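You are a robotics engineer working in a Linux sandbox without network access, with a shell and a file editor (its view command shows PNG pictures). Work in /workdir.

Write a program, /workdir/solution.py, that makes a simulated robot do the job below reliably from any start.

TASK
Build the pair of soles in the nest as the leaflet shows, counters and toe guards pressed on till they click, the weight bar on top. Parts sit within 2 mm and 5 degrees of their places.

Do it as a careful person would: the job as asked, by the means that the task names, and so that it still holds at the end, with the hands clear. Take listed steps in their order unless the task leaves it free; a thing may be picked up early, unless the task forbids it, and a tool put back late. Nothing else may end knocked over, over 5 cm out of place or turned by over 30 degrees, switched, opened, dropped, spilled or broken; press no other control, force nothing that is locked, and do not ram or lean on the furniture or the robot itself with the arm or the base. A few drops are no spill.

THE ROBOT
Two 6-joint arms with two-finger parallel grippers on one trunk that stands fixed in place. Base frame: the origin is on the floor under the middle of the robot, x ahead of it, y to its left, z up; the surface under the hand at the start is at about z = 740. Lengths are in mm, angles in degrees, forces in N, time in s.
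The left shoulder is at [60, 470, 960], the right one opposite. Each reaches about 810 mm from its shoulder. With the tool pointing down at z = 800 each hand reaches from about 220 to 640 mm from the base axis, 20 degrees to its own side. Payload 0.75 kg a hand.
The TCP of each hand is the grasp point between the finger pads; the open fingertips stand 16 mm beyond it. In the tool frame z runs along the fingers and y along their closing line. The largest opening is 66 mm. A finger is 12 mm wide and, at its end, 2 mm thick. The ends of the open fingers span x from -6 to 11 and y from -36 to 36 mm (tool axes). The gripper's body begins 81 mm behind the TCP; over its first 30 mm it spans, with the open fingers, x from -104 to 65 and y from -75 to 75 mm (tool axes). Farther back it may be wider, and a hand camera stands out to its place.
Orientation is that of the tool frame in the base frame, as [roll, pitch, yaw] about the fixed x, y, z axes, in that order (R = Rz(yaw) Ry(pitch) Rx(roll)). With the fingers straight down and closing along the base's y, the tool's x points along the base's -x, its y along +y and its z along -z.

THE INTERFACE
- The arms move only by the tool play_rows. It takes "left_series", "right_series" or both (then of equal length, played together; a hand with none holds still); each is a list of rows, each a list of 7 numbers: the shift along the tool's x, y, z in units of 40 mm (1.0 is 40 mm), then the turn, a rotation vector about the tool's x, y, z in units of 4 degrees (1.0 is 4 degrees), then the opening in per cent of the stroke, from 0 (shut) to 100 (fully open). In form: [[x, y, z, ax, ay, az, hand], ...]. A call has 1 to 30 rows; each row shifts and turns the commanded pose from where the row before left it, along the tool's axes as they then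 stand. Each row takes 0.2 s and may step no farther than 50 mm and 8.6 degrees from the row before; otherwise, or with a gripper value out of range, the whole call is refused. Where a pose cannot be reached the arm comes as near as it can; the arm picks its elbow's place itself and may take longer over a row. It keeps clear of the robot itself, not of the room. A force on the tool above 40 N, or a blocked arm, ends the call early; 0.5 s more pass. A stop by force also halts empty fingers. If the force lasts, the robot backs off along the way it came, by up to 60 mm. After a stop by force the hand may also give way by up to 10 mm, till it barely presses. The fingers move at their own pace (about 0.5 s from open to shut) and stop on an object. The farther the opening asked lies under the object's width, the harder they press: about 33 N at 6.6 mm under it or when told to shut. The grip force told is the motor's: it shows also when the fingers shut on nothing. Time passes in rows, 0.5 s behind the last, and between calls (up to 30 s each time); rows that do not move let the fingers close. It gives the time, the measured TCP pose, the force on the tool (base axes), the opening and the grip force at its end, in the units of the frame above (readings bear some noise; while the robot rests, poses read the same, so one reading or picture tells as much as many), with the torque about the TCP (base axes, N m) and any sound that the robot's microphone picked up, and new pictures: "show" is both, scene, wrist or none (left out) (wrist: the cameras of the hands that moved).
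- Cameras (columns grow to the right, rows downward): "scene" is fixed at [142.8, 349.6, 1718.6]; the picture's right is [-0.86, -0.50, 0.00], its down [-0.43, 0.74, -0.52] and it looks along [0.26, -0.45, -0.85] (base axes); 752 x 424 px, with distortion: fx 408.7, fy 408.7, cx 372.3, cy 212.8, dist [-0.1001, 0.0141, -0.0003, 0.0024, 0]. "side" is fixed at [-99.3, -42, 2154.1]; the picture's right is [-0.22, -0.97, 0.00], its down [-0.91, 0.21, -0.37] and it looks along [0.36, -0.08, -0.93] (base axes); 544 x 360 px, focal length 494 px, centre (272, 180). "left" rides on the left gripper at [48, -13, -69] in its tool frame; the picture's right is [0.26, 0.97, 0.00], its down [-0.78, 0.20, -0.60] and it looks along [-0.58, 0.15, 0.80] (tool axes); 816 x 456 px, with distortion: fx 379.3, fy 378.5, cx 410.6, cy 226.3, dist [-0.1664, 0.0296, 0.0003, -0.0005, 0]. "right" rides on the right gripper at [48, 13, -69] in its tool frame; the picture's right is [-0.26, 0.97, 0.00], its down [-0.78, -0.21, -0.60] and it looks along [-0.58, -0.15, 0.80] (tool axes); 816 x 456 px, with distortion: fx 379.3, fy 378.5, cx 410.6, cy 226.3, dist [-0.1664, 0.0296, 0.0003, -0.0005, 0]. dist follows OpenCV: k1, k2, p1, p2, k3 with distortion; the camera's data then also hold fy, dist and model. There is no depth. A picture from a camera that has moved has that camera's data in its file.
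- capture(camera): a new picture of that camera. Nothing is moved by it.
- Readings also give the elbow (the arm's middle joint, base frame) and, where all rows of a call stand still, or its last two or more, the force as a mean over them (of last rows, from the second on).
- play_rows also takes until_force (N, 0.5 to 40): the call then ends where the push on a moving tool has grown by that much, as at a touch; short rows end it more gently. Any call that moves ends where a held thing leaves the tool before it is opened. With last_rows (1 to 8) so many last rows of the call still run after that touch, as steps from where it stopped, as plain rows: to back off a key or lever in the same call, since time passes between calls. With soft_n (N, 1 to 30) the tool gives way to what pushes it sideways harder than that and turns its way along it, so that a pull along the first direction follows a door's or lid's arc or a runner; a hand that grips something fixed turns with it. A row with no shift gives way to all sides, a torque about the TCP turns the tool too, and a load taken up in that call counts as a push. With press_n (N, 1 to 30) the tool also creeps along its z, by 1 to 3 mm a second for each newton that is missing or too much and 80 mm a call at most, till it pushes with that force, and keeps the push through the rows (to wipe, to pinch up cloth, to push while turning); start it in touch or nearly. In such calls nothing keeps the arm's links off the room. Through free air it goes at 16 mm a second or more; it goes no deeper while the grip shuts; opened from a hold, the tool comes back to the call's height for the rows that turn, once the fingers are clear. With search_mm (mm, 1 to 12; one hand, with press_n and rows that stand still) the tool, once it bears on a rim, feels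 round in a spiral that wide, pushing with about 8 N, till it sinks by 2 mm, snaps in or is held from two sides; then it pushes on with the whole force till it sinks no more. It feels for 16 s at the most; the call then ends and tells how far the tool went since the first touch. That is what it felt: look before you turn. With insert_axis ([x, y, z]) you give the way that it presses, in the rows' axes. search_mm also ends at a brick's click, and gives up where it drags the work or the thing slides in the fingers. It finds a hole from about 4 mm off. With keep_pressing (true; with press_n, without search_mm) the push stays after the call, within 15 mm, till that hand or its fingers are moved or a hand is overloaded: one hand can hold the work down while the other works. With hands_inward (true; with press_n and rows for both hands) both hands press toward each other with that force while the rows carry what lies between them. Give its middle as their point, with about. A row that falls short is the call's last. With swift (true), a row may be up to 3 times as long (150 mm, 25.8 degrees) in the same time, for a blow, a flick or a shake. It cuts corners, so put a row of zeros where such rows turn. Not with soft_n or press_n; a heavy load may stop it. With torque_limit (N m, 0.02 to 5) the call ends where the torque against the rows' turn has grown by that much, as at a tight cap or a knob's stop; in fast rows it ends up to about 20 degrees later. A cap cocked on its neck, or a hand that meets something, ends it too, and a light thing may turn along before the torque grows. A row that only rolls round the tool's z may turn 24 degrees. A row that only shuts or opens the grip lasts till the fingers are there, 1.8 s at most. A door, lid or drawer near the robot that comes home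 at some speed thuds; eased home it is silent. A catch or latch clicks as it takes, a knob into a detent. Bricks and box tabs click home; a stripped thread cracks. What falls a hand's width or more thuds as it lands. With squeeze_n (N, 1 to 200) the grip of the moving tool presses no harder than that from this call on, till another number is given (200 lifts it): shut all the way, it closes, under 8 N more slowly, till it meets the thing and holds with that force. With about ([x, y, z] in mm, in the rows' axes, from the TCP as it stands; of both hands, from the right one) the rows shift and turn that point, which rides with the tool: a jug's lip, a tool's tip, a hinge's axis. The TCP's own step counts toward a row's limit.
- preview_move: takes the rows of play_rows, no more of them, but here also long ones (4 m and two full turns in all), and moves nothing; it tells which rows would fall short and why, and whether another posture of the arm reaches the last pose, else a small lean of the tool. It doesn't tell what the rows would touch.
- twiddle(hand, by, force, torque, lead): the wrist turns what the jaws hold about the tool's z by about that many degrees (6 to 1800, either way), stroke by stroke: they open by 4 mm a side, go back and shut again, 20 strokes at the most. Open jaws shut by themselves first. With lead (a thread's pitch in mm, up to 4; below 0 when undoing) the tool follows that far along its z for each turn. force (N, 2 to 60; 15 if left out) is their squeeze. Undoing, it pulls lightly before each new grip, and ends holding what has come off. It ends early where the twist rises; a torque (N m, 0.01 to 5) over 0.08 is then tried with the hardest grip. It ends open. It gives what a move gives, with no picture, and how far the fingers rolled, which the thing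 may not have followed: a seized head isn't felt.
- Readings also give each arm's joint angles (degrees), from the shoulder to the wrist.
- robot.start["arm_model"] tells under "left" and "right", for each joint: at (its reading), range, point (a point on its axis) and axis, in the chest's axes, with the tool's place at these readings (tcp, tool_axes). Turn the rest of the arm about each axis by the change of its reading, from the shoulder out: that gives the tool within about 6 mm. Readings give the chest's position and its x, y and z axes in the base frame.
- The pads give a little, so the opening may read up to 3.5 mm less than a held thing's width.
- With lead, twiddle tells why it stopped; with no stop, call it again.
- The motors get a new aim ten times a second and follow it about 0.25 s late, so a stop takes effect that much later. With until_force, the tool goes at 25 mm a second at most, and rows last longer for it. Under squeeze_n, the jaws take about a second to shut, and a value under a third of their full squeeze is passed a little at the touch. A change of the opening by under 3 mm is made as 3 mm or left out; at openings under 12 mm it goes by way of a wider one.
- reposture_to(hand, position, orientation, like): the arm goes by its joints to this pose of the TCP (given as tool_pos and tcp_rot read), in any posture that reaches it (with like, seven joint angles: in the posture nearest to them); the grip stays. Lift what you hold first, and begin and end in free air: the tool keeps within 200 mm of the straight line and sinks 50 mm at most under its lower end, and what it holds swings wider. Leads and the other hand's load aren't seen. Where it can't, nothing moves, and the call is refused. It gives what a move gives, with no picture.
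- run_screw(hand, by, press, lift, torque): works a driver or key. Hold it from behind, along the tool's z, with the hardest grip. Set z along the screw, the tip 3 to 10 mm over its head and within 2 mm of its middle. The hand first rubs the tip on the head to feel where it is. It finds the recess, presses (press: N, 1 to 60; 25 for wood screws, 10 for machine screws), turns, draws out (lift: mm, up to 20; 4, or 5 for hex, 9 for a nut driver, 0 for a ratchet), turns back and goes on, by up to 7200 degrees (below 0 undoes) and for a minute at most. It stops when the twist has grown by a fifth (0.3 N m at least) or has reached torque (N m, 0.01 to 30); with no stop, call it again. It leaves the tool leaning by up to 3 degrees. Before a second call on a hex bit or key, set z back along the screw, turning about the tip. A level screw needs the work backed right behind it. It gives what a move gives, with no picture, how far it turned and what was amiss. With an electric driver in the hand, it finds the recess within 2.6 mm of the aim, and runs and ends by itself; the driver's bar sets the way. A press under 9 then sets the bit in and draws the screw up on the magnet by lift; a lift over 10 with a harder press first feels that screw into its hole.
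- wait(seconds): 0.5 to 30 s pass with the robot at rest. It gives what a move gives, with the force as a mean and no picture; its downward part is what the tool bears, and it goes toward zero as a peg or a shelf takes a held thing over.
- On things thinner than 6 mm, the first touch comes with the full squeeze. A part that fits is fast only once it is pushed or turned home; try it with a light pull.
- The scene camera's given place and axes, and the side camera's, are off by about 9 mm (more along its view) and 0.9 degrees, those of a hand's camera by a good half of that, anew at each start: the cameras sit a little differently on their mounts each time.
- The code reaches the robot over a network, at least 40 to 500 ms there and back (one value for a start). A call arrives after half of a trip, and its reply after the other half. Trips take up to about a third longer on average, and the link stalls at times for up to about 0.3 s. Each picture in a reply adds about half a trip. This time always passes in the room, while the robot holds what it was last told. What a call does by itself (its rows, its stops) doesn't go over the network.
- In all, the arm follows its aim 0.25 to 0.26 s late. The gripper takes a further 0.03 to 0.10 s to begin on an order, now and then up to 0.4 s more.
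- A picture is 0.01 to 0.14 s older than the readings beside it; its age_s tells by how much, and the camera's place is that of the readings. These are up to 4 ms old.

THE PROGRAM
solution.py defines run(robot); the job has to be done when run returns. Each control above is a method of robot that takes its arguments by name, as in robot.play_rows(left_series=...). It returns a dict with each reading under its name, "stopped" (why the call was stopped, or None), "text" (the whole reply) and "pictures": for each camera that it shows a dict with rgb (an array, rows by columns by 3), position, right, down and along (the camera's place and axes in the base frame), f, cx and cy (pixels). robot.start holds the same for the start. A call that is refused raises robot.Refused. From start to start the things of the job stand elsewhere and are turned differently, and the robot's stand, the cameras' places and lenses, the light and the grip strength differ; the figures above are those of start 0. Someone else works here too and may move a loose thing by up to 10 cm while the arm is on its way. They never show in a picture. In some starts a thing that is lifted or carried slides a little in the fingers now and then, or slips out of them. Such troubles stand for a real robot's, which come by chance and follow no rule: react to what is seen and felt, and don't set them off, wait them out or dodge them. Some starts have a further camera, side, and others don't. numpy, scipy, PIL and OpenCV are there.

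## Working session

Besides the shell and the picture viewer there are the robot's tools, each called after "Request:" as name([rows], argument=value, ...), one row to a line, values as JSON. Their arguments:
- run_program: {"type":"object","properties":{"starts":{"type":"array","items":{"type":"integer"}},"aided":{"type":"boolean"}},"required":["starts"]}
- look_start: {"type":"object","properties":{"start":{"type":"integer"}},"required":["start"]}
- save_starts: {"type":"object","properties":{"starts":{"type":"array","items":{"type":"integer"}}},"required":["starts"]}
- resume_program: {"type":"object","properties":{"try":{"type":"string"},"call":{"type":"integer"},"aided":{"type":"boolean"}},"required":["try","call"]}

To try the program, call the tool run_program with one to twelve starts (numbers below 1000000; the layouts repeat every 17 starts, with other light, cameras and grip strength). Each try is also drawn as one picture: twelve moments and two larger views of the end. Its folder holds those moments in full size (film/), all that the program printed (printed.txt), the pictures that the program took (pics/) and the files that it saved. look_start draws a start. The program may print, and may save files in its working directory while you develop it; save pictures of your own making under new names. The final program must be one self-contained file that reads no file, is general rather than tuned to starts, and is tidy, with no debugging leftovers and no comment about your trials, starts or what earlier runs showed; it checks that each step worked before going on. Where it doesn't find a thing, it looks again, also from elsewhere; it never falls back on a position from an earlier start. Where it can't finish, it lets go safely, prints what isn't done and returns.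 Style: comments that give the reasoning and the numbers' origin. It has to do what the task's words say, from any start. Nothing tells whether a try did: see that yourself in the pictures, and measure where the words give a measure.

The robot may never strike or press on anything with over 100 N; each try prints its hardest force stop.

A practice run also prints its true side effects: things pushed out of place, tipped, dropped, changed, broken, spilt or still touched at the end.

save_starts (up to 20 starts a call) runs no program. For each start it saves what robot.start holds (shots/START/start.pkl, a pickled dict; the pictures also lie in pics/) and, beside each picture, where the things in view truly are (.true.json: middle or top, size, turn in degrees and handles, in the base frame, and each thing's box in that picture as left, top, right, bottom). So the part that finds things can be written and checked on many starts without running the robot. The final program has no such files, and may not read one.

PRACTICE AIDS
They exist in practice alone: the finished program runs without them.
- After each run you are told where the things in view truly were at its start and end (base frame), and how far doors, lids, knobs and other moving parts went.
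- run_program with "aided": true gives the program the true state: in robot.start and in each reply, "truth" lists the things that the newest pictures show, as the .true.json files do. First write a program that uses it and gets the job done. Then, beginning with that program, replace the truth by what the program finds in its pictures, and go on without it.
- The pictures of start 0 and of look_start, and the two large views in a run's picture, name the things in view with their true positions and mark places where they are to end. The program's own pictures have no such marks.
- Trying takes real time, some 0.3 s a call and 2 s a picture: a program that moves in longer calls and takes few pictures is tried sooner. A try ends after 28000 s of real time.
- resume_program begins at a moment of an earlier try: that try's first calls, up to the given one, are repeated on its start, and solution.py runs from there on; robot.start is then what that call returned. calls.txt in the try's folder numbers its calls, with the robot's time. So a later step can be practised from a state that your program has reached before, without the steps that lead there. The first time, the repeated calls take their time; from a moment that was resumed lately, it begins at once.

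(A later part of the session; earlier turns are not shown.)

Request:
run_program(starts=[17,19,21,26,29,31,20,27])

```text
start 17: the program ran to its end; ended at 408 s after 137 calls; force stops 0; side effects: none; picture: runs/025_start17/film.png
truly, at the start (base frame, mm): left outsole middle [332.0, 20.0, 745.0], turned -86.0 degrees; left midsole middle [360.0, 123.0, 747.0], turned -88.0 degrees; heel cushion middle [560.0, 46.0, 744.0], turned -98.0 degrees; ball pad middle [312.0, 287.0, 744.0], turned -50.0 degrees; side pad middle [523.0, 235.0, 744.0], turned -115.0 degrees; shank middle [449.0, -81.0, 754.0], turned -1.0 degrees; left insole middle [343.0, 214.0, 752.0], turned -90.0 degrees; right outsole middle [354.0, -416.0, 745.0], turned -93.0 degrees; right midsole middle [322.0, -526.0, 747.0], turned -87.0 degrees; heel cushion middle [527.0, -377.0, 744.0], turned -45.0 degrees; ball pad middle [468.0, -517.0, 744.0], turned -106.0 degrees; side pad middle [568.0, -501.0, 744.0], turned -72.0 degrees; shank middle [466.0, -517.0, 750.0], turned 92.0 degrees; right insole middle [344.0, -623.0, 752.0], turned -90.0 degrees; weight bar middle [520.0, -205.0, 746.0], turned -90.0 degrees; left heel counter middle [639.0, 33.0, 757.0], turned 40.0 degrees
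truly, at the end (base frame, mm): left outsole middle [370.0, -155.0, 753.0], turned -91.0 degrees; left midsole middle [246.0, 51.0, 747.0], turned -8.0 degrees; heel cushion middle [560.0, 46.0, 744.0], turned -98.0 degrees; side pad middle [523.0, 235.0, 744.0], turned -115.0 degrees; shank middle [478.0, -382.0, 742.0], turned 0.0 degrees; left insole middle [343.0, 214.0, 752.0], turned -90.0 degrees; right outsole middle [370.0, -255.0, 753.0], turned -89.0 degrees; right midsole middle [322.0, -526.0, 747.0], turned -87.0 degrees; heel cushion middle [527.0, -377.0, 744.0], turned -45.0 degrees; ball pad middle [468.0, -517.0, 744.0], turned -106.0 degrees; side pad middle [568.0, -501.0, 744.0], turned -72.0 degrees; shank middle [466.0, -517.0, 750.0], turned 92.0 degrees; right insole middle [344.0, -623.0, 752.0], turned -90.0 degrees; weight bar middle [520.0, -205.0, 746.0], turned -90.0 degrees; left heel counter middle [639.0, 33.0, 757.0], turned 40.0 degrees; left toe guard middle [509.0, -14.0, 750.0], turned -173.0 degrees
END no arm can take the left midsole ['left midsole', 'right midsole', 'left shank', 'right shank', 'left heel cushion', 'right heel cushion', 'left side pad', 'right side pad', 'left ball pad', 'right ball pad', 'left toe guard', 'right toe guard', 'left heel counter', 'right heel counter', 'left insole', 'right insole', 'weight bar'] sim 408

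start 19: the program ran to its end; ended at 1374 s after 624 calls; force stops 0; side effects: none; picture: runs/025_start19/film.png
truly, at the start (base frame, mm): left outsole middle [368.0, 104.0, 745.0], turned -78.0 degrees; left midsole middle [359.0, 221.0, 747.0], turned -95.0 degrees; heel cushion middle [621.0, 342.0, 744.0], turned 2.0 degrees; ball pad middle [577.0, 89.0, 744.0], turned 71.0 degrees; side pad middle [662.0, 150.0, 744.0], turned 7.0 degrees; shank middle [317.0, 369.0, 742.0], turned 77.0 degrees; left insole middle [343.0, 313.0, 752.0], turned -90.0 degrees; right outsole middle [332.0, -317.0, 745.0], turned -99.0 degrees; right midsole middle [327.0, -429.0, 747.0], turned -91.0 degrees; heel cushion middle [609.0, -442.0, 744.0], turned -138.0 degrees; ball pad middle [475.0, -418.0, 744.0], turned -166.0 degrees; side pad middle [518.0, -414.0, 744.0], turned 105.0 degrees; shank middle [591.0, -236.0, 742.0], turned 99.0 degrees; right insole middle [338.0, -524.0, 752.0], turned -94.0 degrees; weight bar middle [515.0, -159.0, 746.0], turned -92.0 degrees; left heel counter middle [732.0, 164.0, 757.0], turned -174.0 degrees
truly, at the end (base frame, mm): left outsole middle [370.0, -55.0, 753.0], turned -90.0 degrees; left midsole middle [369.0, -55.0, 759.0], turned -90.0 degrees; heel cushion middle [301.0, -56.0, 762.0], turned -27.0 degrees; ball pad middle [419.0, -71.0, 762.0], turned -87.0 degrees; side pad middle [410.0, -39.0, 762.0], turned 5.0 degrees; shank middle [356.0, -52.0, 764.0], turned 90.0 degrees; left insole middle [369.0, -55.0, 768.0], turned -90.0 degrees; right outsole middle [370.0, -155.0, 753.0], turned -89.0 degrees; right midsole middle [370.0, -155.0, 759.0], turned -89.0 degrees;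 ball pad middle [421.0, -138.0, 762.0], turned -90.0 degrees; side pad middle [412.0, -171.0, 762.0], turned 107.0 degrees; shank middle [357.0, -160.0, 764.0], turned 91.0 degrees; right insole middle [370.0, -155.0, 768.0], turned -89.0 degrees; weight bar middle [370.0, -104.0, 776.0], turned -90.0 degrees; left heel counter middle [300.0, -55.0, 775.0], turned -92.0 degrees; left toe guard middle [451.0, -54.0, 769.0], turned -91.0 degrees
END None [] sim 1374

start 21: the program ran to its end; ended at 667 s after 239 calls; force stops 0; side effects: none; picture: runs/025_start21/film.png
truly, at the start (base frame, mm): left outsole middle [313.0, 212.0, 745.0], turned -87.0 degrees; left midsole middle [262.0, 309.0, 747.0], turned -93.0 degrees; heel cushion middle [523.0, 161.0, 744.0], turned -32.0 degrees; ball pad middle [390.0, 470.0, 744.0], turned -174.0 degrees; side pad middle [449.0, 483.0, 744.0], turned -106.0 degrees; shank middle [558.0, 457.0, 742.0], turned 179.0 degrees; left insole middle [268.0, 410.0, 752.0], turned -88.0 degrees; right outsole middle [308.0, -232.0, 745.0], turned -88.0 degrees; right midsole middle [293.0, -325.0, 747.0], turned -90.0 degrees; heel cushion middle [547.0, -144.0, 744.0], turned 165.0 degrees; ball pad middle [572.0, -330.0, 744.0], turned 64.0 degrees; side pad middle [561.0, -257.0, 744.0], turned -76.0 degrees; shank middle [305.0, -204.0, 750.0], turned -124.0 degrees; right insole middle [290.0, -426.0, 752.0], turned -92.0 degrees; weight bar middle [470.0, -5.0, 746.0], turned -90.0 degrees; left heel counter middle [486.0, 275.0, 757.0], turned 146.0 degrees
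truly, at the end (base frame, mm): left outsole middle [321.0, 46.0, 753.0], turned -90.0 degrees; left midsole middle [321.0, 47.0, 759.0], turned -90.0 degrees; heel cushion middle [253.0, 47.0, 762.0], turned -31.0 degrees; ball pad middle [390.0, 470.0, 744.0], turned -174.0 degrees; side pad middle [449.0, 483.0, 744.0], turned -106.0 degrees; shank middle [308.0, 51.0, 764.0], turned 90.0 degrees; left insole middle [268.0, 410.0, 752.0], turned -88.0 degrees; right outsole middle [320.0, -55.0, 753.0], turned -89.0 degrees; right midsole middle [320.0, -56.0, 759.0], turned -89.0 degrees; heel cushion middle [547.0, -144.0, 744.0], turned 165.0 degrees; ball pad middle [572.0, -330.0, 744.0], turned 64.0 degrees; side pad middle [561.0, -257.0, 744.0], turned -76.0 degrees; shank middle [307.0, -59.0, 764.0], turned -89.0 degrees; right insole middle [290.0, -426.0, 752.0], turned -92.0 degrees; weight bar middle [470.0, -5.0, 746.0], turned -90.0 degrees; left heel counter middle [486.0, 275.0, 757.0], turned 146.0 degrees
END no arm can take the heel cushion ['left heel cushion', 'right heel cushion', 'left side pad', 'right side pad', 'left ball pad', 'right ball pad', 'left toe guard', 'right toe guard', 'left heel counter', 'right heel counter', 'left insole', 'right insole', 'weight bar'] sim 667

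start 26: the program ran to its end; ended at 1516 s after 727 calls; force stops 0; side effects: none; picture: runs/025_start26/film.png
truly, at the start (base frame, mm): left outsole middle [281.0, 50.0, 745.0], turned -85.0 degrees; left midsole middle [265.0, 168.0, 747.0], turned -93.0 degrees; heel cushion middle [696.0, 138.0, 744.0], turned 33.0 degrees; ball pad middle [451.0, 235.0, 744.0], turned 175.0 degrees; side pad middle [425.0, 179.0, 744.0], turned 112.0 degrees; shank middle [603.0, 209.0, 742.0], turned -172.0 degrees; left insole middle [283.0, 283.0, 752.0], turned -86.0 degrees; right outsole middle [287.0, -373.0, 745.0], turned -87.0 degrees; right midsole middle [353.0, -478.0, 747.0], turned -92.0 degrees; heel cushion middle [575.0, -489.0, 744.0], turned -135.0 degrees; ball pad middle [620.0, -567.0, 744.0], turned 122.0 degrees; side pad middle [427.0, -579.0, 744.0], turned 156.0 degrees; shank middle [425.0, -364.0, 742.0], turned -47.0 degrees; right insole middle [298.0, -575.0, 752.0], turned -88.0 degrees; weight bar middle [467.0, -176.0, 746.0], turned -92.0 degrees; left heel counter middle [476.0, 72.0, 757.0], turned -135.0 degrees
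truly, at the end (base frame, mm): left outsole middle [321.0, -105.0, 753.0], turned -90.0 degrees; left midsole middle [321.0, -105.0, 759.0], turned -90.0 degrees; heel cushion middle [253.0, -106.0, 762.0], turned 29.0 degrees; ball pad middle [372.0, -121.0, 762.0], turned 90.0 degrees; side pad middle [362.0, -89.0, 762.0], turned 112.0 degrees; shank middle [307.0, -102.0, 764.0], turned 90.0 degrees; left insole middle [320.0, -105.0, 768.0], turned -90.0 degrees; right outsole middle [320.0, -206.0, 753.0], turned -90.0 degrees; right midsole middle [320.0, -206.0, 759.0], turned -90.0 degrees; side pad middle [361.0, -221.0, 762.0], turned 156.0 degrees; shank middle [306.0, -209.0, 764.0], turned -90.0 degrees; right insole middle [319.0, -206.0, 768.0], turned -90.0 degrees; weight bar middle [320.0, -155.0, 776.0], turned -90.0 degrees; left heel counter middle [252.0, -105.0, 775.0], turned -93.0 degrees; left toe guard middle [402.0, -104.0, 769.0], turned -91.0 degrees; right heel counter middle [251.0, -206.0, 775.0], turned -89.0 degrees
END None [] sim 1516

start 29: the program ran to its end; ended at 1433 s after 576 calls; force stops 2, the hardest at 43 N; side effects: none; picture: runs/025_start29/film.png
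truly, at the start (base frame, mm): left outsole middle [335.0, 266.0, 745.0], turned -87.0 degrees; left midsole middle [359.0, 368.0, 747.0], turned -92.0 degrees; heel cushion middle [681.0, 433.0, 744.0], turned 143.0 degrees; ball pad middle [568.0, 473.0, 744.0], turned 94.0 degrees; side pad middle [507.0, 378.0, 744.0], turned -159.0 degrees; shank middle [614.0, 309.0, 742.0], turned -71.0 degrees; left insole middle [316.0, 492.0, 752.0], turned -85.0 degrees; right outsole middle [343.0, -170.0, 745.0], turned -90.0 degrees; right midsole middle [355.0, -284.0, 747.0], turned -93.0 degrees; heel cushion middle [593.0, -110.0, 744.0], turned 133.0 degrees; ball pad middle [500.0, -334.0, 744.0], turned -16.0 degrees; side pad middle [477.0, -151.0, 744.0], turned 48.0 degrees; shank middle [350.0, -111.0, 742.0], turned -133.0 degrees; right insole middle [368.0, -379.0, 752.0], turned -90.0 degrees; weight bar middle [520.0, 45.0, 746.0], turned -90.0 degrees; left heel counter middle [519.0, 247.0, 757.0], turned -157.0 degrees
truly, at the end (base frame, mm): left outsole middle [371.0, 95.0, 753.0], turned -90.0 degrees; left midsole middle [370.0, 95.0, 759.0], turned -90.0 degrees; heel cushion middle [301.0, 95.0, 762.0], turned 141.0 degrees; shank middle [357.0, 99.0, 764.0], turned -90.0 degrees; left insole middle [371.0, 95.0, 768.0], turned -90.0 degrees; right outsole middle [370.0, -5.0, 753.0], turned -90.0 degrees; right midsole middle [370.0, -4.0, 759.0], turned -90.0 degrees; heel cushion middle [302.0, -4.0, 762.0], turned 101.0 degrees; ball pad middle [421.0, 11.0, 762.0], turned -89.0 degrees; side pad middle [411.0, -20.0, 762.0], turned 51.0 degrees; shank middle [356.0, -7.0, 764.0], turned -90.0 degrees; right insole middle [369.0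, -4.0, 768.0], turned -90.0 degrees; weight bar middle [370.0, 45.0, 776.0], turned -90.0 degrees; left heel counter middle [301.0, 95.0, 775.0], turned -90.0 degrees; left toe guard middle [452.0, 95.0, 769.0], turned -89.0 degrees; right heel counter middle [300.0, -5.0, 775.0], turned -90.0 degrees
END None [] sim 1432

start 31: the program ran to its end; ended at 1418 s after 707 calls; force stops 0; side effects: none; picture: runs/025_start31/film.png
truly, at the start (base frame, mm): left outsole middle [284.0, 22.0, 745.0], turned -91.0 degrees; left midsole middle [291.0, 122.0, 747.0], turned -94.0 degrees; heel cushion middle [561.0, 235.0, 744.0], turned 139.0 degrees; ball pad middle [528.0, -50.0, 744.0], turned 54.0 degrees; side pad middle [261.0, 324.0, 744.0], turned 68.0 degrees; shank middle [436.0, 186.0, 742.0], turned 149.0 degrees; left insole middle [293.0, 213.0, 752.0], turned -90.0 degrees; right outsole middle [310.0, -406.0, 745.0], turned -84.0 degrees; right midsole middle [309.0, -521.0, 747.0], turned -85.0 degrees; heel cushion middle [510.0, -306.0, 744.0], turned 90.0 degrees; ball pad middle [594.0, -559.0, 744.0], turned 28.0 degrees; side pad middle [456.0, -523.0, 744.0], turned 28.0 degrees; shank middle [350.0, -302.0, 754.0], turned 50.0 degrees; right insole middle [293.0, -623.0, 752.0], turned -90.0 degrees; weight bar middle [464.0, -164.0, 746.0], turned -90.0 degrees; left heel counter middle [482.0, 69.0, 757.0], turned 22.0 degrees
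truly, at the end (base frame, mm): left outsole middle [320.0, -155.0, 753.0], turned -91.0 degrees; left midsole middle [319.0, -155.0, 759.0], turned -91.0 degrees; heel cushion middle [561.0, 235.0, 744.0], turned 139.0 degrees; ball pad middle [528.0, -50.0, 744.0], turned 54.0 degrees; side pad middle [261.0, 324.0, 744.0], turned 68.0 degrees; shank middle [436.0, 186.0, 742.0], turned 149.0 degrees; left insole middle [293.0, 213.0, 752.0], turned -90.0 degrees; right outsole middle [309.0, -267.0, 757.0], turned -90.0 degrees; right midsole middle [302.0, -17.0, 747.0], turned -87.0 degrees; heel cushion middle [510.0, -306.0, 744.0], turned 90.0 degrees; ball pad middle [594.0, -559.0, 744.0], turned 28.0 degrees; side pad middle [456.0, -523.0, 744.0], turned 28.0 degrees; shank middle [351.0, -300.0, 748.0], turned 47.0 degrees; right insole middle [293.0, -623.0, 752.0], turned -90.0 degrees; weight bar middle [464.0, -164.0, 746.0], turned -90.0 degrees; left heel counter middle [482.0, 69.0, 757.0], turned 22.0 degrees
END it does not go in ['right midsole', 'left shank', 'right shank', 'left heel cushion', 'right heel cushion', 'left side pad', 'right side pad', 'left ball pad', 'right ball pad', 'left toe guard', 'right toe guard', 'left heel counter', 'right heel counter', 'left insole', 'right insole', 'weight bar'] sim 1418

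start 20: the program ran to its end; ended at 1905 s after 730 calls; force stops 4, the hardest at 40 N; side effects: none; picture: runs/025_start20/film.png
truly, at the start (base frame, mm): left outsole middle [285.0, 105.0, 745.0], turned -79.0 degrees; left midsole middle [265.0, 224.0, 747.0], turned -87.0 degrees; heel cushion middle [587.0, 152.0, 744.0], turned 161.0 degrees; ball pad middle [446.0, 226.0, 744.0], turned 48.0 degrees; side pad middle [485.0, 173.0, 744.0], turned 102.0 degrees; shank middle [435.0, 157.0, 742.0], turned 13.0 degrees; left insole middle [262.0, 339.0, 752.0], turned -90.0 degrees; right outsole middle [305.0, -317.0, 745.0], turned -85.0 degrees; right midsole middle [289.0, -436.0, 747.0], turned -88.0 degrees; heel cushion middle [460.0, -540.0, 744.0], turned 160.0 degrees; ball pad middle [616.0, -368.0, 744.0], turned 119.0 degrees; side pad middle [576.0, -426.0, 744.0], turned 14.0 degrees; shank middle [341.0, -262.0, 751.0], turned -131.0 degrees; right insole middle [293.0, -523.0, 752.0], turned -90.0 degrees; weight bar middle [470.0, -105.0, 746.0], turned -90.0 degrees; left heel counter middle [654.0, 245.0, 757.0], turned -55.0 degrees
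truly, at the end (base frame, mm): left outsole middle [275.0, 21.0, 777.0], turned -105.0 degrees; left midsole middle [274.0, 27.0, 780.0], turned -105.0 degrees; heel cushion middle [206.0, 31.0, 772.0], turned 94.0 degrees; ball pad middle [322.0, 23.0, 802.0], turned 76.0 degrees; side pad middle [317.0, 37.0, 773.0], turned 74.0 degrees; shank middle [261.0, 33.0, 776.0], turned 75.0 degrees; left insole middle [262.0, 339.0, 752.0], turned -90.0 degrees; right outsole middle [320.0, -156.0, 753.0], turned -90.0 degrees; right midsole middle [319.0, -157.0, 759.0], turned -90.0 degrees; heel cushion middle [251.0, -156.0, 762.0], turned 159.0 degrees; ball pad middle [369.0, -141.0, 762.0], turned 90.0 degrees; side pad middle [361.0, -172.0, 762.0], turned 13.0 degrees; shank middle [306.0, -160.0, 764.0], turned 90.0 degrees; right insole middle [293.0, -523.0, 752.0], turned -90.0 degrees; weight bar middle [466.0, -111.0, 746.0], turned -88.0 degrees; left heel counter middle [654.0, 245.0, 757.0], turned -55.0 degrees
END it is nowhere to be seen ['left toe guard', 'right toe guard', 'left heel counter', 'right heel counter', 'left insole', 'right insole', 'weight bar'] sim 1905

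start 27: the program ran to its end; ended at 1386 s after 656 calls; force stops 0; side effects: none; picture: runs/025_start27/film.png
truly, at the start (base frame, mm): left outsole middle [326.0, 53.0, 745.0], turned -85.0 degrees; left midsole middle [359.0, 170.0, 747.0], turned -88.0 degrees; heel cushion middle [548.0, -127.0, 744.0], turned -97.0 degrees; ball pad middle [560.0, 94.0, 744.0], turned 28.0 degrees; side pad middle [505.0, 111.0, 744.0], turned -91.0 degrees; shank middle [623.0, 99.0, 742.0], turned 74.0 degrees; left insole middle [321.0, 259.0, 752.0], turned -90.0 degrees; right outsole middle [294.0, -377.0, 745.0], turned -90.0 degrees; right midsole middle [294.0, -479.0, 747.0], turned -91.0 degrees; heel cushion middle [430.0, -410.0, 744.0], turned -120.0 degrees; ball pad middle [542.0, -334.0, 744.0], turned 103.0 degrees; side pad middle [446.0, -514.0, 744.0], turned 28.0 degrees; shank middle [469.0, -461.0, 742.0], turned 90.0 degrees; right insole middle [294.0, -566.0, 752.0], turned -91.0 degrees; weight bar middle [468.0, -141.0, 746.0], turned -89.0 degrees; left heel counter middle [598.0, 176.0, 757.0], turned 116.0 degrees
truly, at the end (base frame, mm): left outsole middle [321.0, -104.0, 753.0], turned -90.0 degrees; left midsole middle [320.0, -104.0, 759.0], turned -90.0 degrees; heel cushion middle [252.0, -105.0, 762.0], turned -8.0 degrees; ball pad middle [371.0, -120.0, 762.0], turned -90.0 degrees; shank middle [308.0, -100.0, 764.0], turned -90.0 degrees; left insole middle [321.0, -105.0, 768.0], turned -90.0 degrees; right outsole middle [320.0, -205.0, 753.0], turned -89.0 degrees; right midsole middle [320.0, -206.0, 759.0], turned -89.0 degrees; heel cushion middle [253.0, -206.0, 762.0], turned -118.0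 degrees; ball pad middle [370.0, -189.0, 762.0], turned 90.0 degrees; side pad middle [362.0, -221.0, 762.0], turned 28.0 degrees; shank middle [307.0, -210.0, 764.0], turned 91.0 degrees; right insole middle [320.0, -205.0, 768.0], turned -89.0 degrees; weight bar middle [320.0, -155.0, 776.0], turned -90.0 degrees; left heel counter middle [251.0, -104.0, 775.0], turned -92.0 degrees; left toe guard middle [402.0, -104.0, 769.0], turned -89.0 degrees
END None [] sim 1386
```

```bash
cd /workdir; sort -k2 -n tmp/mem.txt | tail -2; for s in 17 19 20 21 26 27 29 31; do echo "== $s"; grep "SETBACK\|False\|MISSING\|carry\|hunt\|cpu\|doubt" runs/025_start$s/out.txt | cut -c1-150 | head -40; done
```

```text
19:19:55 2502 1482 1 8.15
19:21:55 2549 1434 1 7.45
== 17
  32   111  carry shank [449.6  -80.02 751.87] right [ 480. -380.  740.] 90.0
  91   254  carry left midsole [361.36 124.19 739.99] left [320.  40. 740.] 90.0
 111   308   hunt left midsole 3 [246.9   51.98 740.04]
 111   308 SETBACK it is not where it was
 115   326   hunt left midsole 3 [246.94  51.73 739.91]
 115   326 SETBACK no arm can take the left midsole
 118   337   hunt left midsole 3 [246.88  51.8  739.92]
 118   337 SETBACK no arm can take the left midsole
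 121   347   hunt left midsole 3 [246.89  51.72 739.91]
 121   347 SETBACK no arm can take the left midsole
 124   358   hunt left midsole 3 [246.92  51.72 739.92]
 124   358 SETBACK no arm can take the left midsole
 127   369   hunt left midsole 3 [246.89  51.78 739.92]
 127   369 SETBACK no arm can take the left midsole
 130   381   hunt left midsole 3 [246.82  51.83 739.97]
 130   381 SETBACK no arm can take the left midsole
 133   392   hunt left midsole 3 [246.83  51.76 739.95]
 133   392 SETBACK no arm can take the left midsole
 136   402   hunt left midsole 3 [246.87  51.72 739.96]
 136   402 SETBACK no arm can take the left midsole
cpu 121.94580732600001 sim 407.5
== 19
 114   324 RESULT midsole right False
 139   370 RESULT midsole right False
 285   679  carry ball pad [574.54  87.8  739.94] left [260.  60. 740.] 45.0
 291   703   hunt ball pad 3 [520.    57.91 740.01]
 291   703 SETBACK it is not where it was
 291   703  carry ball pad [520.    57.91 740.01] left [260.  60. 740.] 45.0
 339   816  carry left toe guard [ 591.28 -142.42  739.88] right [280.  60. 740.] -90.0
 377   891    press 10 [1.8, 3.2, 12.3] [464.76 -63.25 786.15] False
 378   893    press 15 [4.4, 8.4, 15.5] [464.68 -63.57 785.95] False
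 410   961  carry left heel counter [730.68 162.05 739.95] left [240.  80. 740.] 135.0
 480  1108    press 10 [1.9, 4.3, 9.1] [ 270.84 -143.89  791.3 ] False
 481  1109    press 15 [1.9, 3.1, 12.7] [ 270.66 -144.19  791.21] False
 482  1111    press 20 [-1.0, 1.0, 14.6] [ 270.46 -144.4   791.12] False
 483  1112    press 25 [2.8, 6.5, 23.1] [ 270.55 -144.39  790.91] False
 484  1114    press 30 [5.4, 11.3, 26.0] [ 270.44 -144.49  790.81] False
 485  1115    press 35 [2.8, 6.5, 28.2] [ 270.24 -144.58  790.71] False
 494  1129    press 10 [-0.7, 3.3, 8.4] [ 270.05 -145.23  791.75] False
 495  1130    press 15 [-0.7, 0.9, 9.3] [ 269.97 -145.34  791.46] False
 496  1132    press 20 [0.5, 4.6, 16.1] [ 269.67 -145.14  790.95] False
 497  1133    press 25 [0.7, 4.5, 19.3] [ 269.57 -145.24  790.85] False
 498  1135    press 30 [4.7, 10.1, 26.0] [ 269.48 -145.24  790.76] False
 499  1136    press 35 [1.5, 6.8, 30.2] [ 269.38 -145.44  790.66] False
 509  1152    press 10 [4.1, 8.9, 7.9] [ 269.34 -145.42  791.45] False
 510  1153    press 15 [0.7, 2.5, 9.6] [ 269.14 -145.62  791.35] False
 511  1155    press 20 [0.5, 1.8, 11.9] [ 268.94 -145.82  790.96] False
 512  1156    press 25 [2.0, 3.8, 18.0] [ 268.84 -145.62  790.56] False
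 513  1158    press 30 [4.9, 11.2, 21.3] [ 268.74 -145.72  790.54] False
 514  1159    press 35 [1.2, 4.5, 21.6] [ 268.55 -145.92  790.45] False
 525  1176    press 10 [2.1, 3.6, 10.2] [ 269.28 -144.65  791.52] False
cpu 150.787544575 sim 1374.1
== 20
  67   211  carry shank [ 340.1  -263.52  748.57] right [ 420. -360.  740.] 90.0
 106   304   doubt (20, 168)
 173   423 SETBACK stopped in row 4 (right hand): the held thing left the tool; the commanded pose is now the measured one
 177   433   hunt right midsole 3 [ 273.06 -438.06  739.94]
 387   880    press 10 [5.8, -9.9, 8.3] [416.13 -47.97 786.04] False
 388   881    press 15 [13.0, -20.3, 10.6] [415.8  -47.   786.04] False
 389   882 SETBACK stopped in row 4 (left hand): the force on the tool passed its limit at 40 N (the readings are from after the stop); the commanded 
 407   928   doubt (2, 41)
 442   990    press 10 [-5.2, 2.3, 4.3] [418.52 -49.66 787.18] False
 443   992    press 15 [6.2, -16.3, 9.8] [417.6  -49.58 786.78] False
 444   993    press 20 [10.3, -23.4, 13.5] [416.88 -49.6  786.79] False
 445   994 SETBACK stopped in row 3 (left hand): the force on the tool passed its limit at 40 N (the readings are from after the stop); the commanded 
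 458  1039   hunt left toe guard 3 [477.68  21.64 761.63]
 458  1039 SETBACK it is not where it was
 476  1071    press 10 [2.9, -5.8, 3.4] [416.59 -47.65 787.5 ] False
 477  1072    press 15 [8.2, -14.1, 9.6] [416.58 -47.35 787.3 ] False
 478  1074    press 20 [4.5, -10.4, 12.7] [416.65 -46.78 787.3 ] False
 479  1075 SETBACK stopped in row 4 (left hand): the force on the tool passed its limit at 40 N (the readings are from after the stop); the commanded 
 490  1102   hunt left toe guard 3 [401.66  61.8  762.46]
 490  1102 SETBACK it is not where it was
 510  1145    press 10 [11.5, -15.5, 10.8] [414.46 -41.97 786.56] False
 511  1147    press 15 [13.2, -19.7, 12.0] [414.34 -41.38 786.36] False
 512  1148 SETBACK stopped in row 4 (left hand): the force on the tool passed its limit at 40 N (the readings are from after the stop); the commanded 
 514  1153 SETBACK stopped in row 14 (left hand): the held thing left the tool; the commanded pose is now the measured one
 518  1164   hunt left toe guard 3 False
 522  1182   hunt left toe guard 4 False
 534  1221   hunt left toe guard 12 False
 547  1264   hunt left toe guard 12 False
 560  1308   hunt left toe guard 12 False
 573  1353   hunt left toe guard 12 False
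 586  1399   hunt left toe guard 12 False
 599  1444   hunt left toe guard 12 False
 612  1489   hunt left toe guard 12 False
 625  1534   hunt left toe guard 12 False
 625  1534 SETBACK it is nowhere to be seen
 638  1581   hunt left toe guard 12 False
 651  1625   hunt left toe guard 12 False
 664  1669   hunt left toe guard 12 False
 677  1713   hunt left toe guard 12 False
 677  1713 SETBACK it is nowhere to be seen
== 21
  50   187  carry shank [ 303.06 -203.88  748.51] right [ 420. -300.  740.] 135.0
  91   291   doubt (18, 164)
 195   504 RESULT heel cushion left False
 204   524 SETBACK the fingers did not find it
 210   546   hunt heel cushion 3 [248.41  47.48 757.48]
 210   546 SETBACK it is not where it was
 213   562   hunt heel cushion 3 [248.42  47.41 757.42]
 213   562 SETBACK no arm can take the heel cushion
 216   578   hunt heel cushion 3 [248.41  47.43 757.34]
 216   578 SETBACK no arm can take the heel cushion
 219   593   hunt heel cushion 3 [248.33  47.43 757.47]
 219   593 SETBACK no arm can take the heel cushion
 228   614 SETBACK the fingers did not find it
 232   630   hunt heel cushion 3 [249.05  47.32 757.33]
 232   630 SETBACK no arm can take the heel cushion
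 235   646   hunt heel cushion 3 [249.04  47.29 757.23]
 235   646 SETBACK no arm can take the heel cushion
 238   661   hunt heel cushion 3 [248.92  47.37 757.48]
 238   661 SETBACK no arm can take the heel cushion
cpu 162.94034426 sim 667.0
== 26
  78   241  carry left midsole [264.29 166.54 740.04] left [340.  80. 740.] 45.0
 157   387 RESULT midsole right False
 179   426 RESULT midsole right False
 225   497 SETBACK it does not go in
 255   552 RESULT midsole right False
 333   725   doubt (0, 0)
 333   725 SETBACK it does not show in the fingers as it should
 418   916  carry ball pad [450.05 234.01 739.82] left [240.  20. 740.] 0.0
 502  1081    press 10 [4.6, 7.6, 12.3] [ 417.55 -114.31  787.65] False
 503  1083    press 15 [4.1, 5.9, 15.9] [ 417.13 -114.92  787.19] False
 534  1140    press 10 [-0.1, -1.1, 15.1] [ 418.38 -206.06  784.59] False
 535  1141    press 15 [4.1, 2.4, 18.8] [ 418.27 -206.17  784.49] False
 541  1154  carry left heel counter [475.3   71.54 740.02] left [280.  20. 740.] 0.0
 576  1232    press 10 [1.2, 4.0, 10.3] [ 236.92 -132.47  791.12] False
 577  1233    press 15 [1.8, 4.1, 16.8] [ 237.   -132.67  790.91] False
 578  1234    press 20 [2.2, 7.2, 18.8] [ 237.31 -132.85  790.82] False
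 579  1236    press 25 [4.0, 11.9, 23.0] [ 237.42 -133.15  790.82] False
 580  1237    press 30 [1.8, 4.8, 25.8] [ 237.2  -133.54  790.42] False
 581  1239    press 35 [2.0, 10.2, 31.0] [ 237.43 -133.81  790.24] False
 630  1322  carry left insole [281.62 280.92 749.47] left [280.  20. 740.] 0.0
cpu 160.106817986 sim 1515.6
== 27
  86   248  carry left midsole [354.83 172.38 739.99] left [320.  80. 740.] 45.0
 165   391 RESULT midsole right False
 194   443 RESULT midsole right False
 220   484 SETBACK the hand does not settle
 251   548  carry shank [618.84 101.25 739.83] left [260.  20. 740.] 45.0
 372   809  carry ball pad [555.83  95.68 739.85] left [260.  20. 740.] 45.0
 379   835   hunt ball pad 3 [522.04  44.81 739.96]
 379   835 SETBACK it is not where it was
 379   835  carry ball pad [522.04  44.81 739.96] left [260.  20. 740.] 45.0
 484  1041    press 10 [0.5, 1.6, 15.4] [ 415.52 -197.08  785.67] False
 485  1042    press 15 [2.9, 2.8, 17.0] [ 415.22 -197.4   785.27] False
 491  1055  carry left heel counter [595.58 177.74 740.1 ] left [240.  20. 740.] 90.0
 558  1191  carry left insole [313.61 255.41 749.5 ] left [280.  40. 740.] 0.0
cpu 158.72669477099998 sim 1385.7
== 29
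 317   841    press 10 [0.4, -0.9, 11.4] [460.03 112.66 785.75] False
 318   843    press 15 [3.6, -4.6, 12.8] [459.68 113.19 785.36] False
 342   895    press 10 [4.3, -4.1, 11.6] [462.38  14.94 788.48] False
 343   896    press 15 [12.4, -12.7, 15.4] [462.2   15.35 788.29] False
 344   898    press 20 [9.9, -12.9, 18.4] [462.    16.05 788.16] False
 345   900    press 25 [14.6, -16.6, 22.2] [461.61  16.93 787.47] False
 346   902    press 30 [13.0, -15.0, 24.1] [460.96  18.4  787.01] False
 347   904 SETBACK stopped in row 4 (left hand): the force on the tool passed its limit at 43 N (the readings are from after the stop); the commanded 
 379   980    press 10 [8.8, -10.5, 7.8] [461.56  19.72 785.07] False
 380   982    press 15 [8.4, -10.7, 10.0] [461.04  20.68 784.47] False
 381   984    press 20 [18.1, -20.1, 13.5] [460.74  21.36 784.67] False
 382   986    press 25 [22.1, -22.9, 17.7] [460.93  22.47 784.43] False
 383   987    press 30 [17.1, -19.6, 22.2] [460.76  23.33 784.36] False
 384   989 SETBACK stopped in row 2 (left hand): the force on the tool passed its limit at 41 N (the readings are from after the stop); the commanded 
 415  1062    press 10 [6.2, -9.8, 9.0] [466.09   8.66 786.55] False
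 416  1064    press 15 [16.1, -19.8, 13.0] [465.83   9.35 786.38] False
cpu 139.65451266399998 sim 1432.5
== 31
  33   119 shank MISSING
  36   161   hunt shank 2 False
  38   176   hunt shank 2 False
  40   190   hunt shank 2 [ 345.04 -303.77  753.02]
  40   190  carry shank [ 345.04 -303.77  753.02] right [ 440. -380.  740.] 90.0
  45   213 SETBACK the fingers did not find it
  46   214  carry shank [ 345.59 -303.62  753.68] right [ 440. -380.  740.] 135.0
  57   246 SETBACK the fingers did not find it
  58   247  carry shank [ 351.24 -305.86  750.87] right [ 440. -380.  740.] 135.0
  64   278   hunt shank 3 False
  68   300   hunt shank 4 False
  70   314   hunt shank 2 False
  72   329   hunt shank 2 [446.7  -64.14 746.41]
  72   329 SETBACK it is not where it was
 131   439  carry left midsole [290.77 121.22 740.02] left [340.   0. 740.] 0.0
 184   551 RESULT midsole right False
 256   660 SETBACK it does not go in
 312   752 SETBACK it does not go in
 390   876 SETBACK it does not go in
 423   937 SETBACK the hand does not settle
 473  1021 SETBACK it does not go in
 552  1140 SETBACK it does not go in
 565  1167 SETBACK the arm fell short
 592  1221   doubt (7, 112)
 644  1300 SETBACK the hand bears on something
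 701  1404 SETBACK it does not go in
cpu 208.25940599 sim 1418.2
```

```bash
cd /workdir && cat tmp/s.sh; bash tmp/s.sh 025_start17 88 112 all | cut -c1-170; echo; bash tmp/s.sh 025_start19 283 292 all | cut -c1-170
```

```text
#!/bin/bash
# usage: s.sh run from to [all]
f=$(ls -d /workdir/runs/$1*)/out.txt
awk -v a=$2 -v b=$3 '($1+0>=a && $1+0<=b && $1 ~ /^[0-9]+$/){p=1} ($1 ~ /^[0-9]+$/ && $1+0>b){p=0} p' $f | sed -E 's/np.float64\((-?[0-9]+\.[0-9]{0,2})[0-9e-]*\)/\1/g; s/ +/ /g; s/\[ /[/g; s/ \]/]/g' | (if [ -z "$4" ]; then grep -v -E "servo| dip "; else cat; fi) | cut -c1-170
 88 246 opened [-1.54 1.04 3.26]
 91 254 after (442, 444) [1.99 0.22] [-0.05 0.21 0.14 -0.13 0. 1.01] [372.24 -253.81 748.09]
 91 254 RESULT outsole right True
 91 254 midsole left [361.36 124.19 739.99] cost inf None None
 91 254 carry left midsole [361.36 124.19 739.99] left [320. 40. 740.] 90.0
 93 264 view (224, 224) [-0.01 -0.26 0. 0. -0. 0.11] [361.36 123.93 740.]
 94 266 view (224, 225) [0.07 0.07 -0.01 -0. -0.01 -0.01] [361.43 124. 739.98]
 94 266 servo [0.21 2.84] 2.87 4.43
 95 268 servo [0.35 1.] 1.1 2.41
 96 270 servo [1.56 -0.9] 1.87 -0.09
 97 271 servo [-1. 0.23] 1.09 0.2
 99 274 grip 41.8 41.8 15.2 [-0.22 -0.93 -0.16] 0.2
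 103 283 dip 0.38 1.7
 104 285 opened [-0.4 -0.56 -0.17]
 105 286 midsole left [320.01 40.87 740.] cost 0.57 right -10.0
 107 295 view (225, 225) [0.25 0.06 0.13 -0. -0.03 -1.28] [319.95 41.12 740.13]
 108 298 view (0, 234) [0. 0. 0. 0. 0. 0.] [319.95 41.12 740.13]
 111 308 hunt left midsole 3 [246.9 51.98 740.04]
 111 308 SETBACK it is not where it was
 111 308 midsole left [246.9 51.98 740.04] cost inf None None

 285 679 after (80, 80) [0.38 -0.14] [-0.38 -0.01 -0.23 -0.52 -0.04 -0.] [407.47 -172.1 757.68]
 285 679 RESULT side pad right True
 285 679 ball pad left [574.54 87.8 739.94] cost 15.88 left 35.0
 285 679 carry ball pad [574.54 87.8 739.94] left [260. 60. 740.] 45.0
 287 689 view (27, 28) [0.24 -0.31 0. 0. 0. 0.2] [574.42 88.18 739.94]
 288 691 view (0, 40) [0. 0. 0. 0. 0. 0.] [574.42 88.18 739.94]
 291 703 hunt ball pad 3 [520. 57.91 740.01]
 291 703 SETBACK it is not where it was
 291 703 ball pad left [520. 57.91 740.01] cost 15.92 left 35.0
 291 703 carry ball pad [520. 57.91 740.01] left [260. 60. 740.] 45.0
 292 711 view (40, 40) [-0.25 -0.18 -0.01 0. 0. 0.05] [520.3 58. 740.]
```

```bash
cd /workdir && bash tmp/s.sh 025_start19 88 165 all | cut -c1-170
```

```text
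 88 265 opened [-0.47 0.26 -0.69]
 92 281 after (569, 569) [0.47 0.29] [-0.08 0.45 0.1 0.03 0.12 0.] [366.53 -53.83 752.14]
 92 281 RESULT midsole left True
 92 281 midsole right [322.69 -428.51 739.99] cost 0.75 right 10.0
 93 285 view (250, 250) [0.29 0.22 -0.03 0. 0. -0.02] [322.98 -428.29 739.96]
 94 288 view (238, 245) [0.23 0.13 -0.03 0. -0. 0.05] [323.21 -428.17 739.93]
 94 288 servo [-2.07 -1.55] 2.69 2.78
 95 290 servo [-0.69 -0.88] 1.17 0.92
 97 293 dip -0.79 1.8
 98 295 grip 41.8 41.8 14.8 [0.22 0.4 -0.52] 4.9
 100 300 held (189, 191) [-0.54 0.13 -0.21 0.08 -0.04 0.01] 41.8 [0.18 -0.07 -0.25 -0.08 0.12 -0.]
 100 300 servo [2.49 5.73] 6.49 7.23
 101 302 servo [-0.42 1.27] 1.6 -3.34
 102 304 servo [0.13 0.64] 0.66 -3.25
 103 306 servo [0.04 0.81] 0.91 -0.86
 104 308 servo [0.67 1.22] 1.43 -0.69
 105 309 servo [-0.1 0.06] 0.36 -0.66
 106 309 held (190, 190) [0.04 0.05 0.05 0.03 -0.16 0.11] 41.8 [0.12 -0.16 -0.02 0.02 0.07 -0.]
 106 309 servo [-0.32 -0.07] 0.35 -1.16
 107 311 dip 0.98 0.0
 108 312 dip 0.99 -0.2
 109 313 dip 0.38 2.0
 110 313 held (192, 192) [-0.1 0.03 -0.16 -0.08 0.51 0.11] 41.8 [-0.02 0.15 -0.08 0.11 0.06 -0.04]
 110 313 down [0.98 4.09] 2.0
 110 313 let go [0.98 4.09] [-0.58 -0.5 3.15 -0.45 0.52 0.16]
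 111 315 opened [-0.07 -0.25 -0.04]
 114 324 after (546, 546) [0.76 4.58] [-0.57 -0.34 2.3 -0.12 1.36 0.11] [366.39 -155.89 754.27]
 114 324 RESULT midsole right False
 114 324 midsole right [366.39 -155.89 754.27] cost 0.0 right 0.0
 116 334 view (164, 164) [-0.06 0.02 -0.18 -0.24 -0.11 -0.01] [366.33 -155.88 754.1]
 117 336 view (165, 167) [-0.12 0.04 -0.14 -0.17 0. -0.04] [366.2 -155.84 753.96]
 117 336 servo [-1.67 -0.18] 1.71 1.71
 118 338 servo [0.18 0.14] 0.37 1.76
 120 341 grip 41.8 41.8 14.4 [0.26 -0.8 -0.39] 0.6
 122 344 held (135, 158) [0.21 0.37 0.07 0.46 -0.55 0.04] 41.8 [0.02 -0.1 -0.06 0.04 -0.01 -0.08]
 122 344 servo [3.75 4.07] 6.29 9.53
 123 347 servo [2.24 2.79] 4.1 -1.42
 124 348 servo [-0.39 0.] 0.53 -1.14
 125 350 servo [-0.74 -0.14] 0.81 -1.17
 126 351 servo [-0.41 0.34] 0.57 -0.91
 127 352 servo [0.06 1.16] 1.21 -0.77
 128 354 servo [-0.3 -0.33] 0.63 -0.74
 129 354 held (134, 158) [-0.01 0.01 -0.03 -0. 0.02 0.03] 41.8 [-0.04 0.01 0.09 0.09 -0.08 -0.1]
 129 354 servo [-0.33 -0.51] 1.19 -0.83
 130 356 servo [-0.16 -0.06] 0.19 -0.83
 131 356 held (132, 158) [-0.01 0.02 -0.01 0.08 -0. -0.] 41.8 [-0.24 -0.01 0.09 0.04 -0.06 -0.08]
 131 356 servo [0.15 -0.12] 0.21 -0.87
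 132 357 dip 2.37 1.3
 133 359 dip 1.5 1.8
 134 360 dip 0.11 0.1
 135 360 held (131, 157) [-0.02 -0. -0.08 -0.2 0.63 0.1] 41.8 [-0.3 0.08 0.23 0.03 -0.06 0.05]
 135 360 down [1.3 4.41] 0.1
 135 360 let go [1.3 4.41] [-1.19 -0.29 2.97 -0.42 0.83 0.11]
 136 362 opened [0.05 -0.31 -0.48]
 139 370 after (569, 569) [0.66 4.17] [-0.57 -0.27 2.04 -0.45 1.25 -0.01] [366.25 -156.73 754.13]
 139 370 RESULT midsole right False
 139 370 midsole right [366.25 -156.73 754.13] cost 0.25 right -10.0
 140 375 view (208, 208) [0.17 0.02 -0.05 0.33 0.01 0.12] [366.41 -156.7 754.07]
 141 377 view (227, 228) [-0.01 0.09 -0.02 0.05 -0.03 -0.08] [366.4 -156.61 754.05]
 141 377 servo [-0.7 1.1] 1.33 -0.42
 143 380 dip 0.2 1.4
 144 382 grip 41.5 41.8 14.8 [-0.52 -0.16 0.89] 2.5
 146 385 held (175, 177) [0.08 0.27 -0.1 0.01 -0.28 0.67] 41.5 [-0.07 0.22 -0.16 0.02 0.02 -0.06]
 146 385 servo [2.52 6.82] 8.09 11.82
 147 388 servo [0.96 2.43] 2.78 -2.57
 148 390 servo [0.06 0.75] 0.92 -0.18
 149 391 servo [-0.1 -0.02] 0.11 -0.41
 150 391 held (177, 177) [-0. 0.01 -0. 0. 0.02 0.02] 41.5 [0.08 0.04 -0.31 -0.05 0.03 -0.02]
 150 391 servo [0.16 0.21] 0.27 -0.26
 151 393 dip 1.72 2.1
 152 394 dip 0.62 0.4
 153 395 dip 0.23 -0.4
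 154 395 held (178, 178) [-0.04 0.03 -0.06 0.01 0.25 0.02] 41.5 [-0.11 0.04 -0.07 -0.02 0.02 -0.02]
 154 395 down [0.96 3.61] -0.4
 154 395 let go [0.96 3.61] [-0.46 -0.72 2.8 -0.19 0.47 -0.07]
 155 397 opened [-0.28 -0.46 0.73]
 158 406 after (554, 554) [0.6 0.6] [-0.22 -0.18 0.29 -0.16 0.17 0.22] [366.36 -156.58 752.33]
 158 406 RESULT midsole right True
 158 406 shank left [315.29 368.84 739.78] cost 5.94 left -20.0
 160 415 view (62, 63) [-0.14 0.01 -0. 0.35 -0.01 0.03] [315.43 368.8 739.78]
 161 417 view (70, 70) [-0.12 0.28 -0.01 0.51 0.03 0.04] [315.48 368.5 739.76]
 161 417 servo [-2.17 3.16] 3.83 1.45
 162 419 servo [0.27 2.09] 2.17 1.91
 163 420 servo [-0.63 1.3] 1.66 2.34
 164 422 servo [-0.28 1.68] 2.06 0.83
 165 424 servo [0.16 0.76] 1.1 0.45
```

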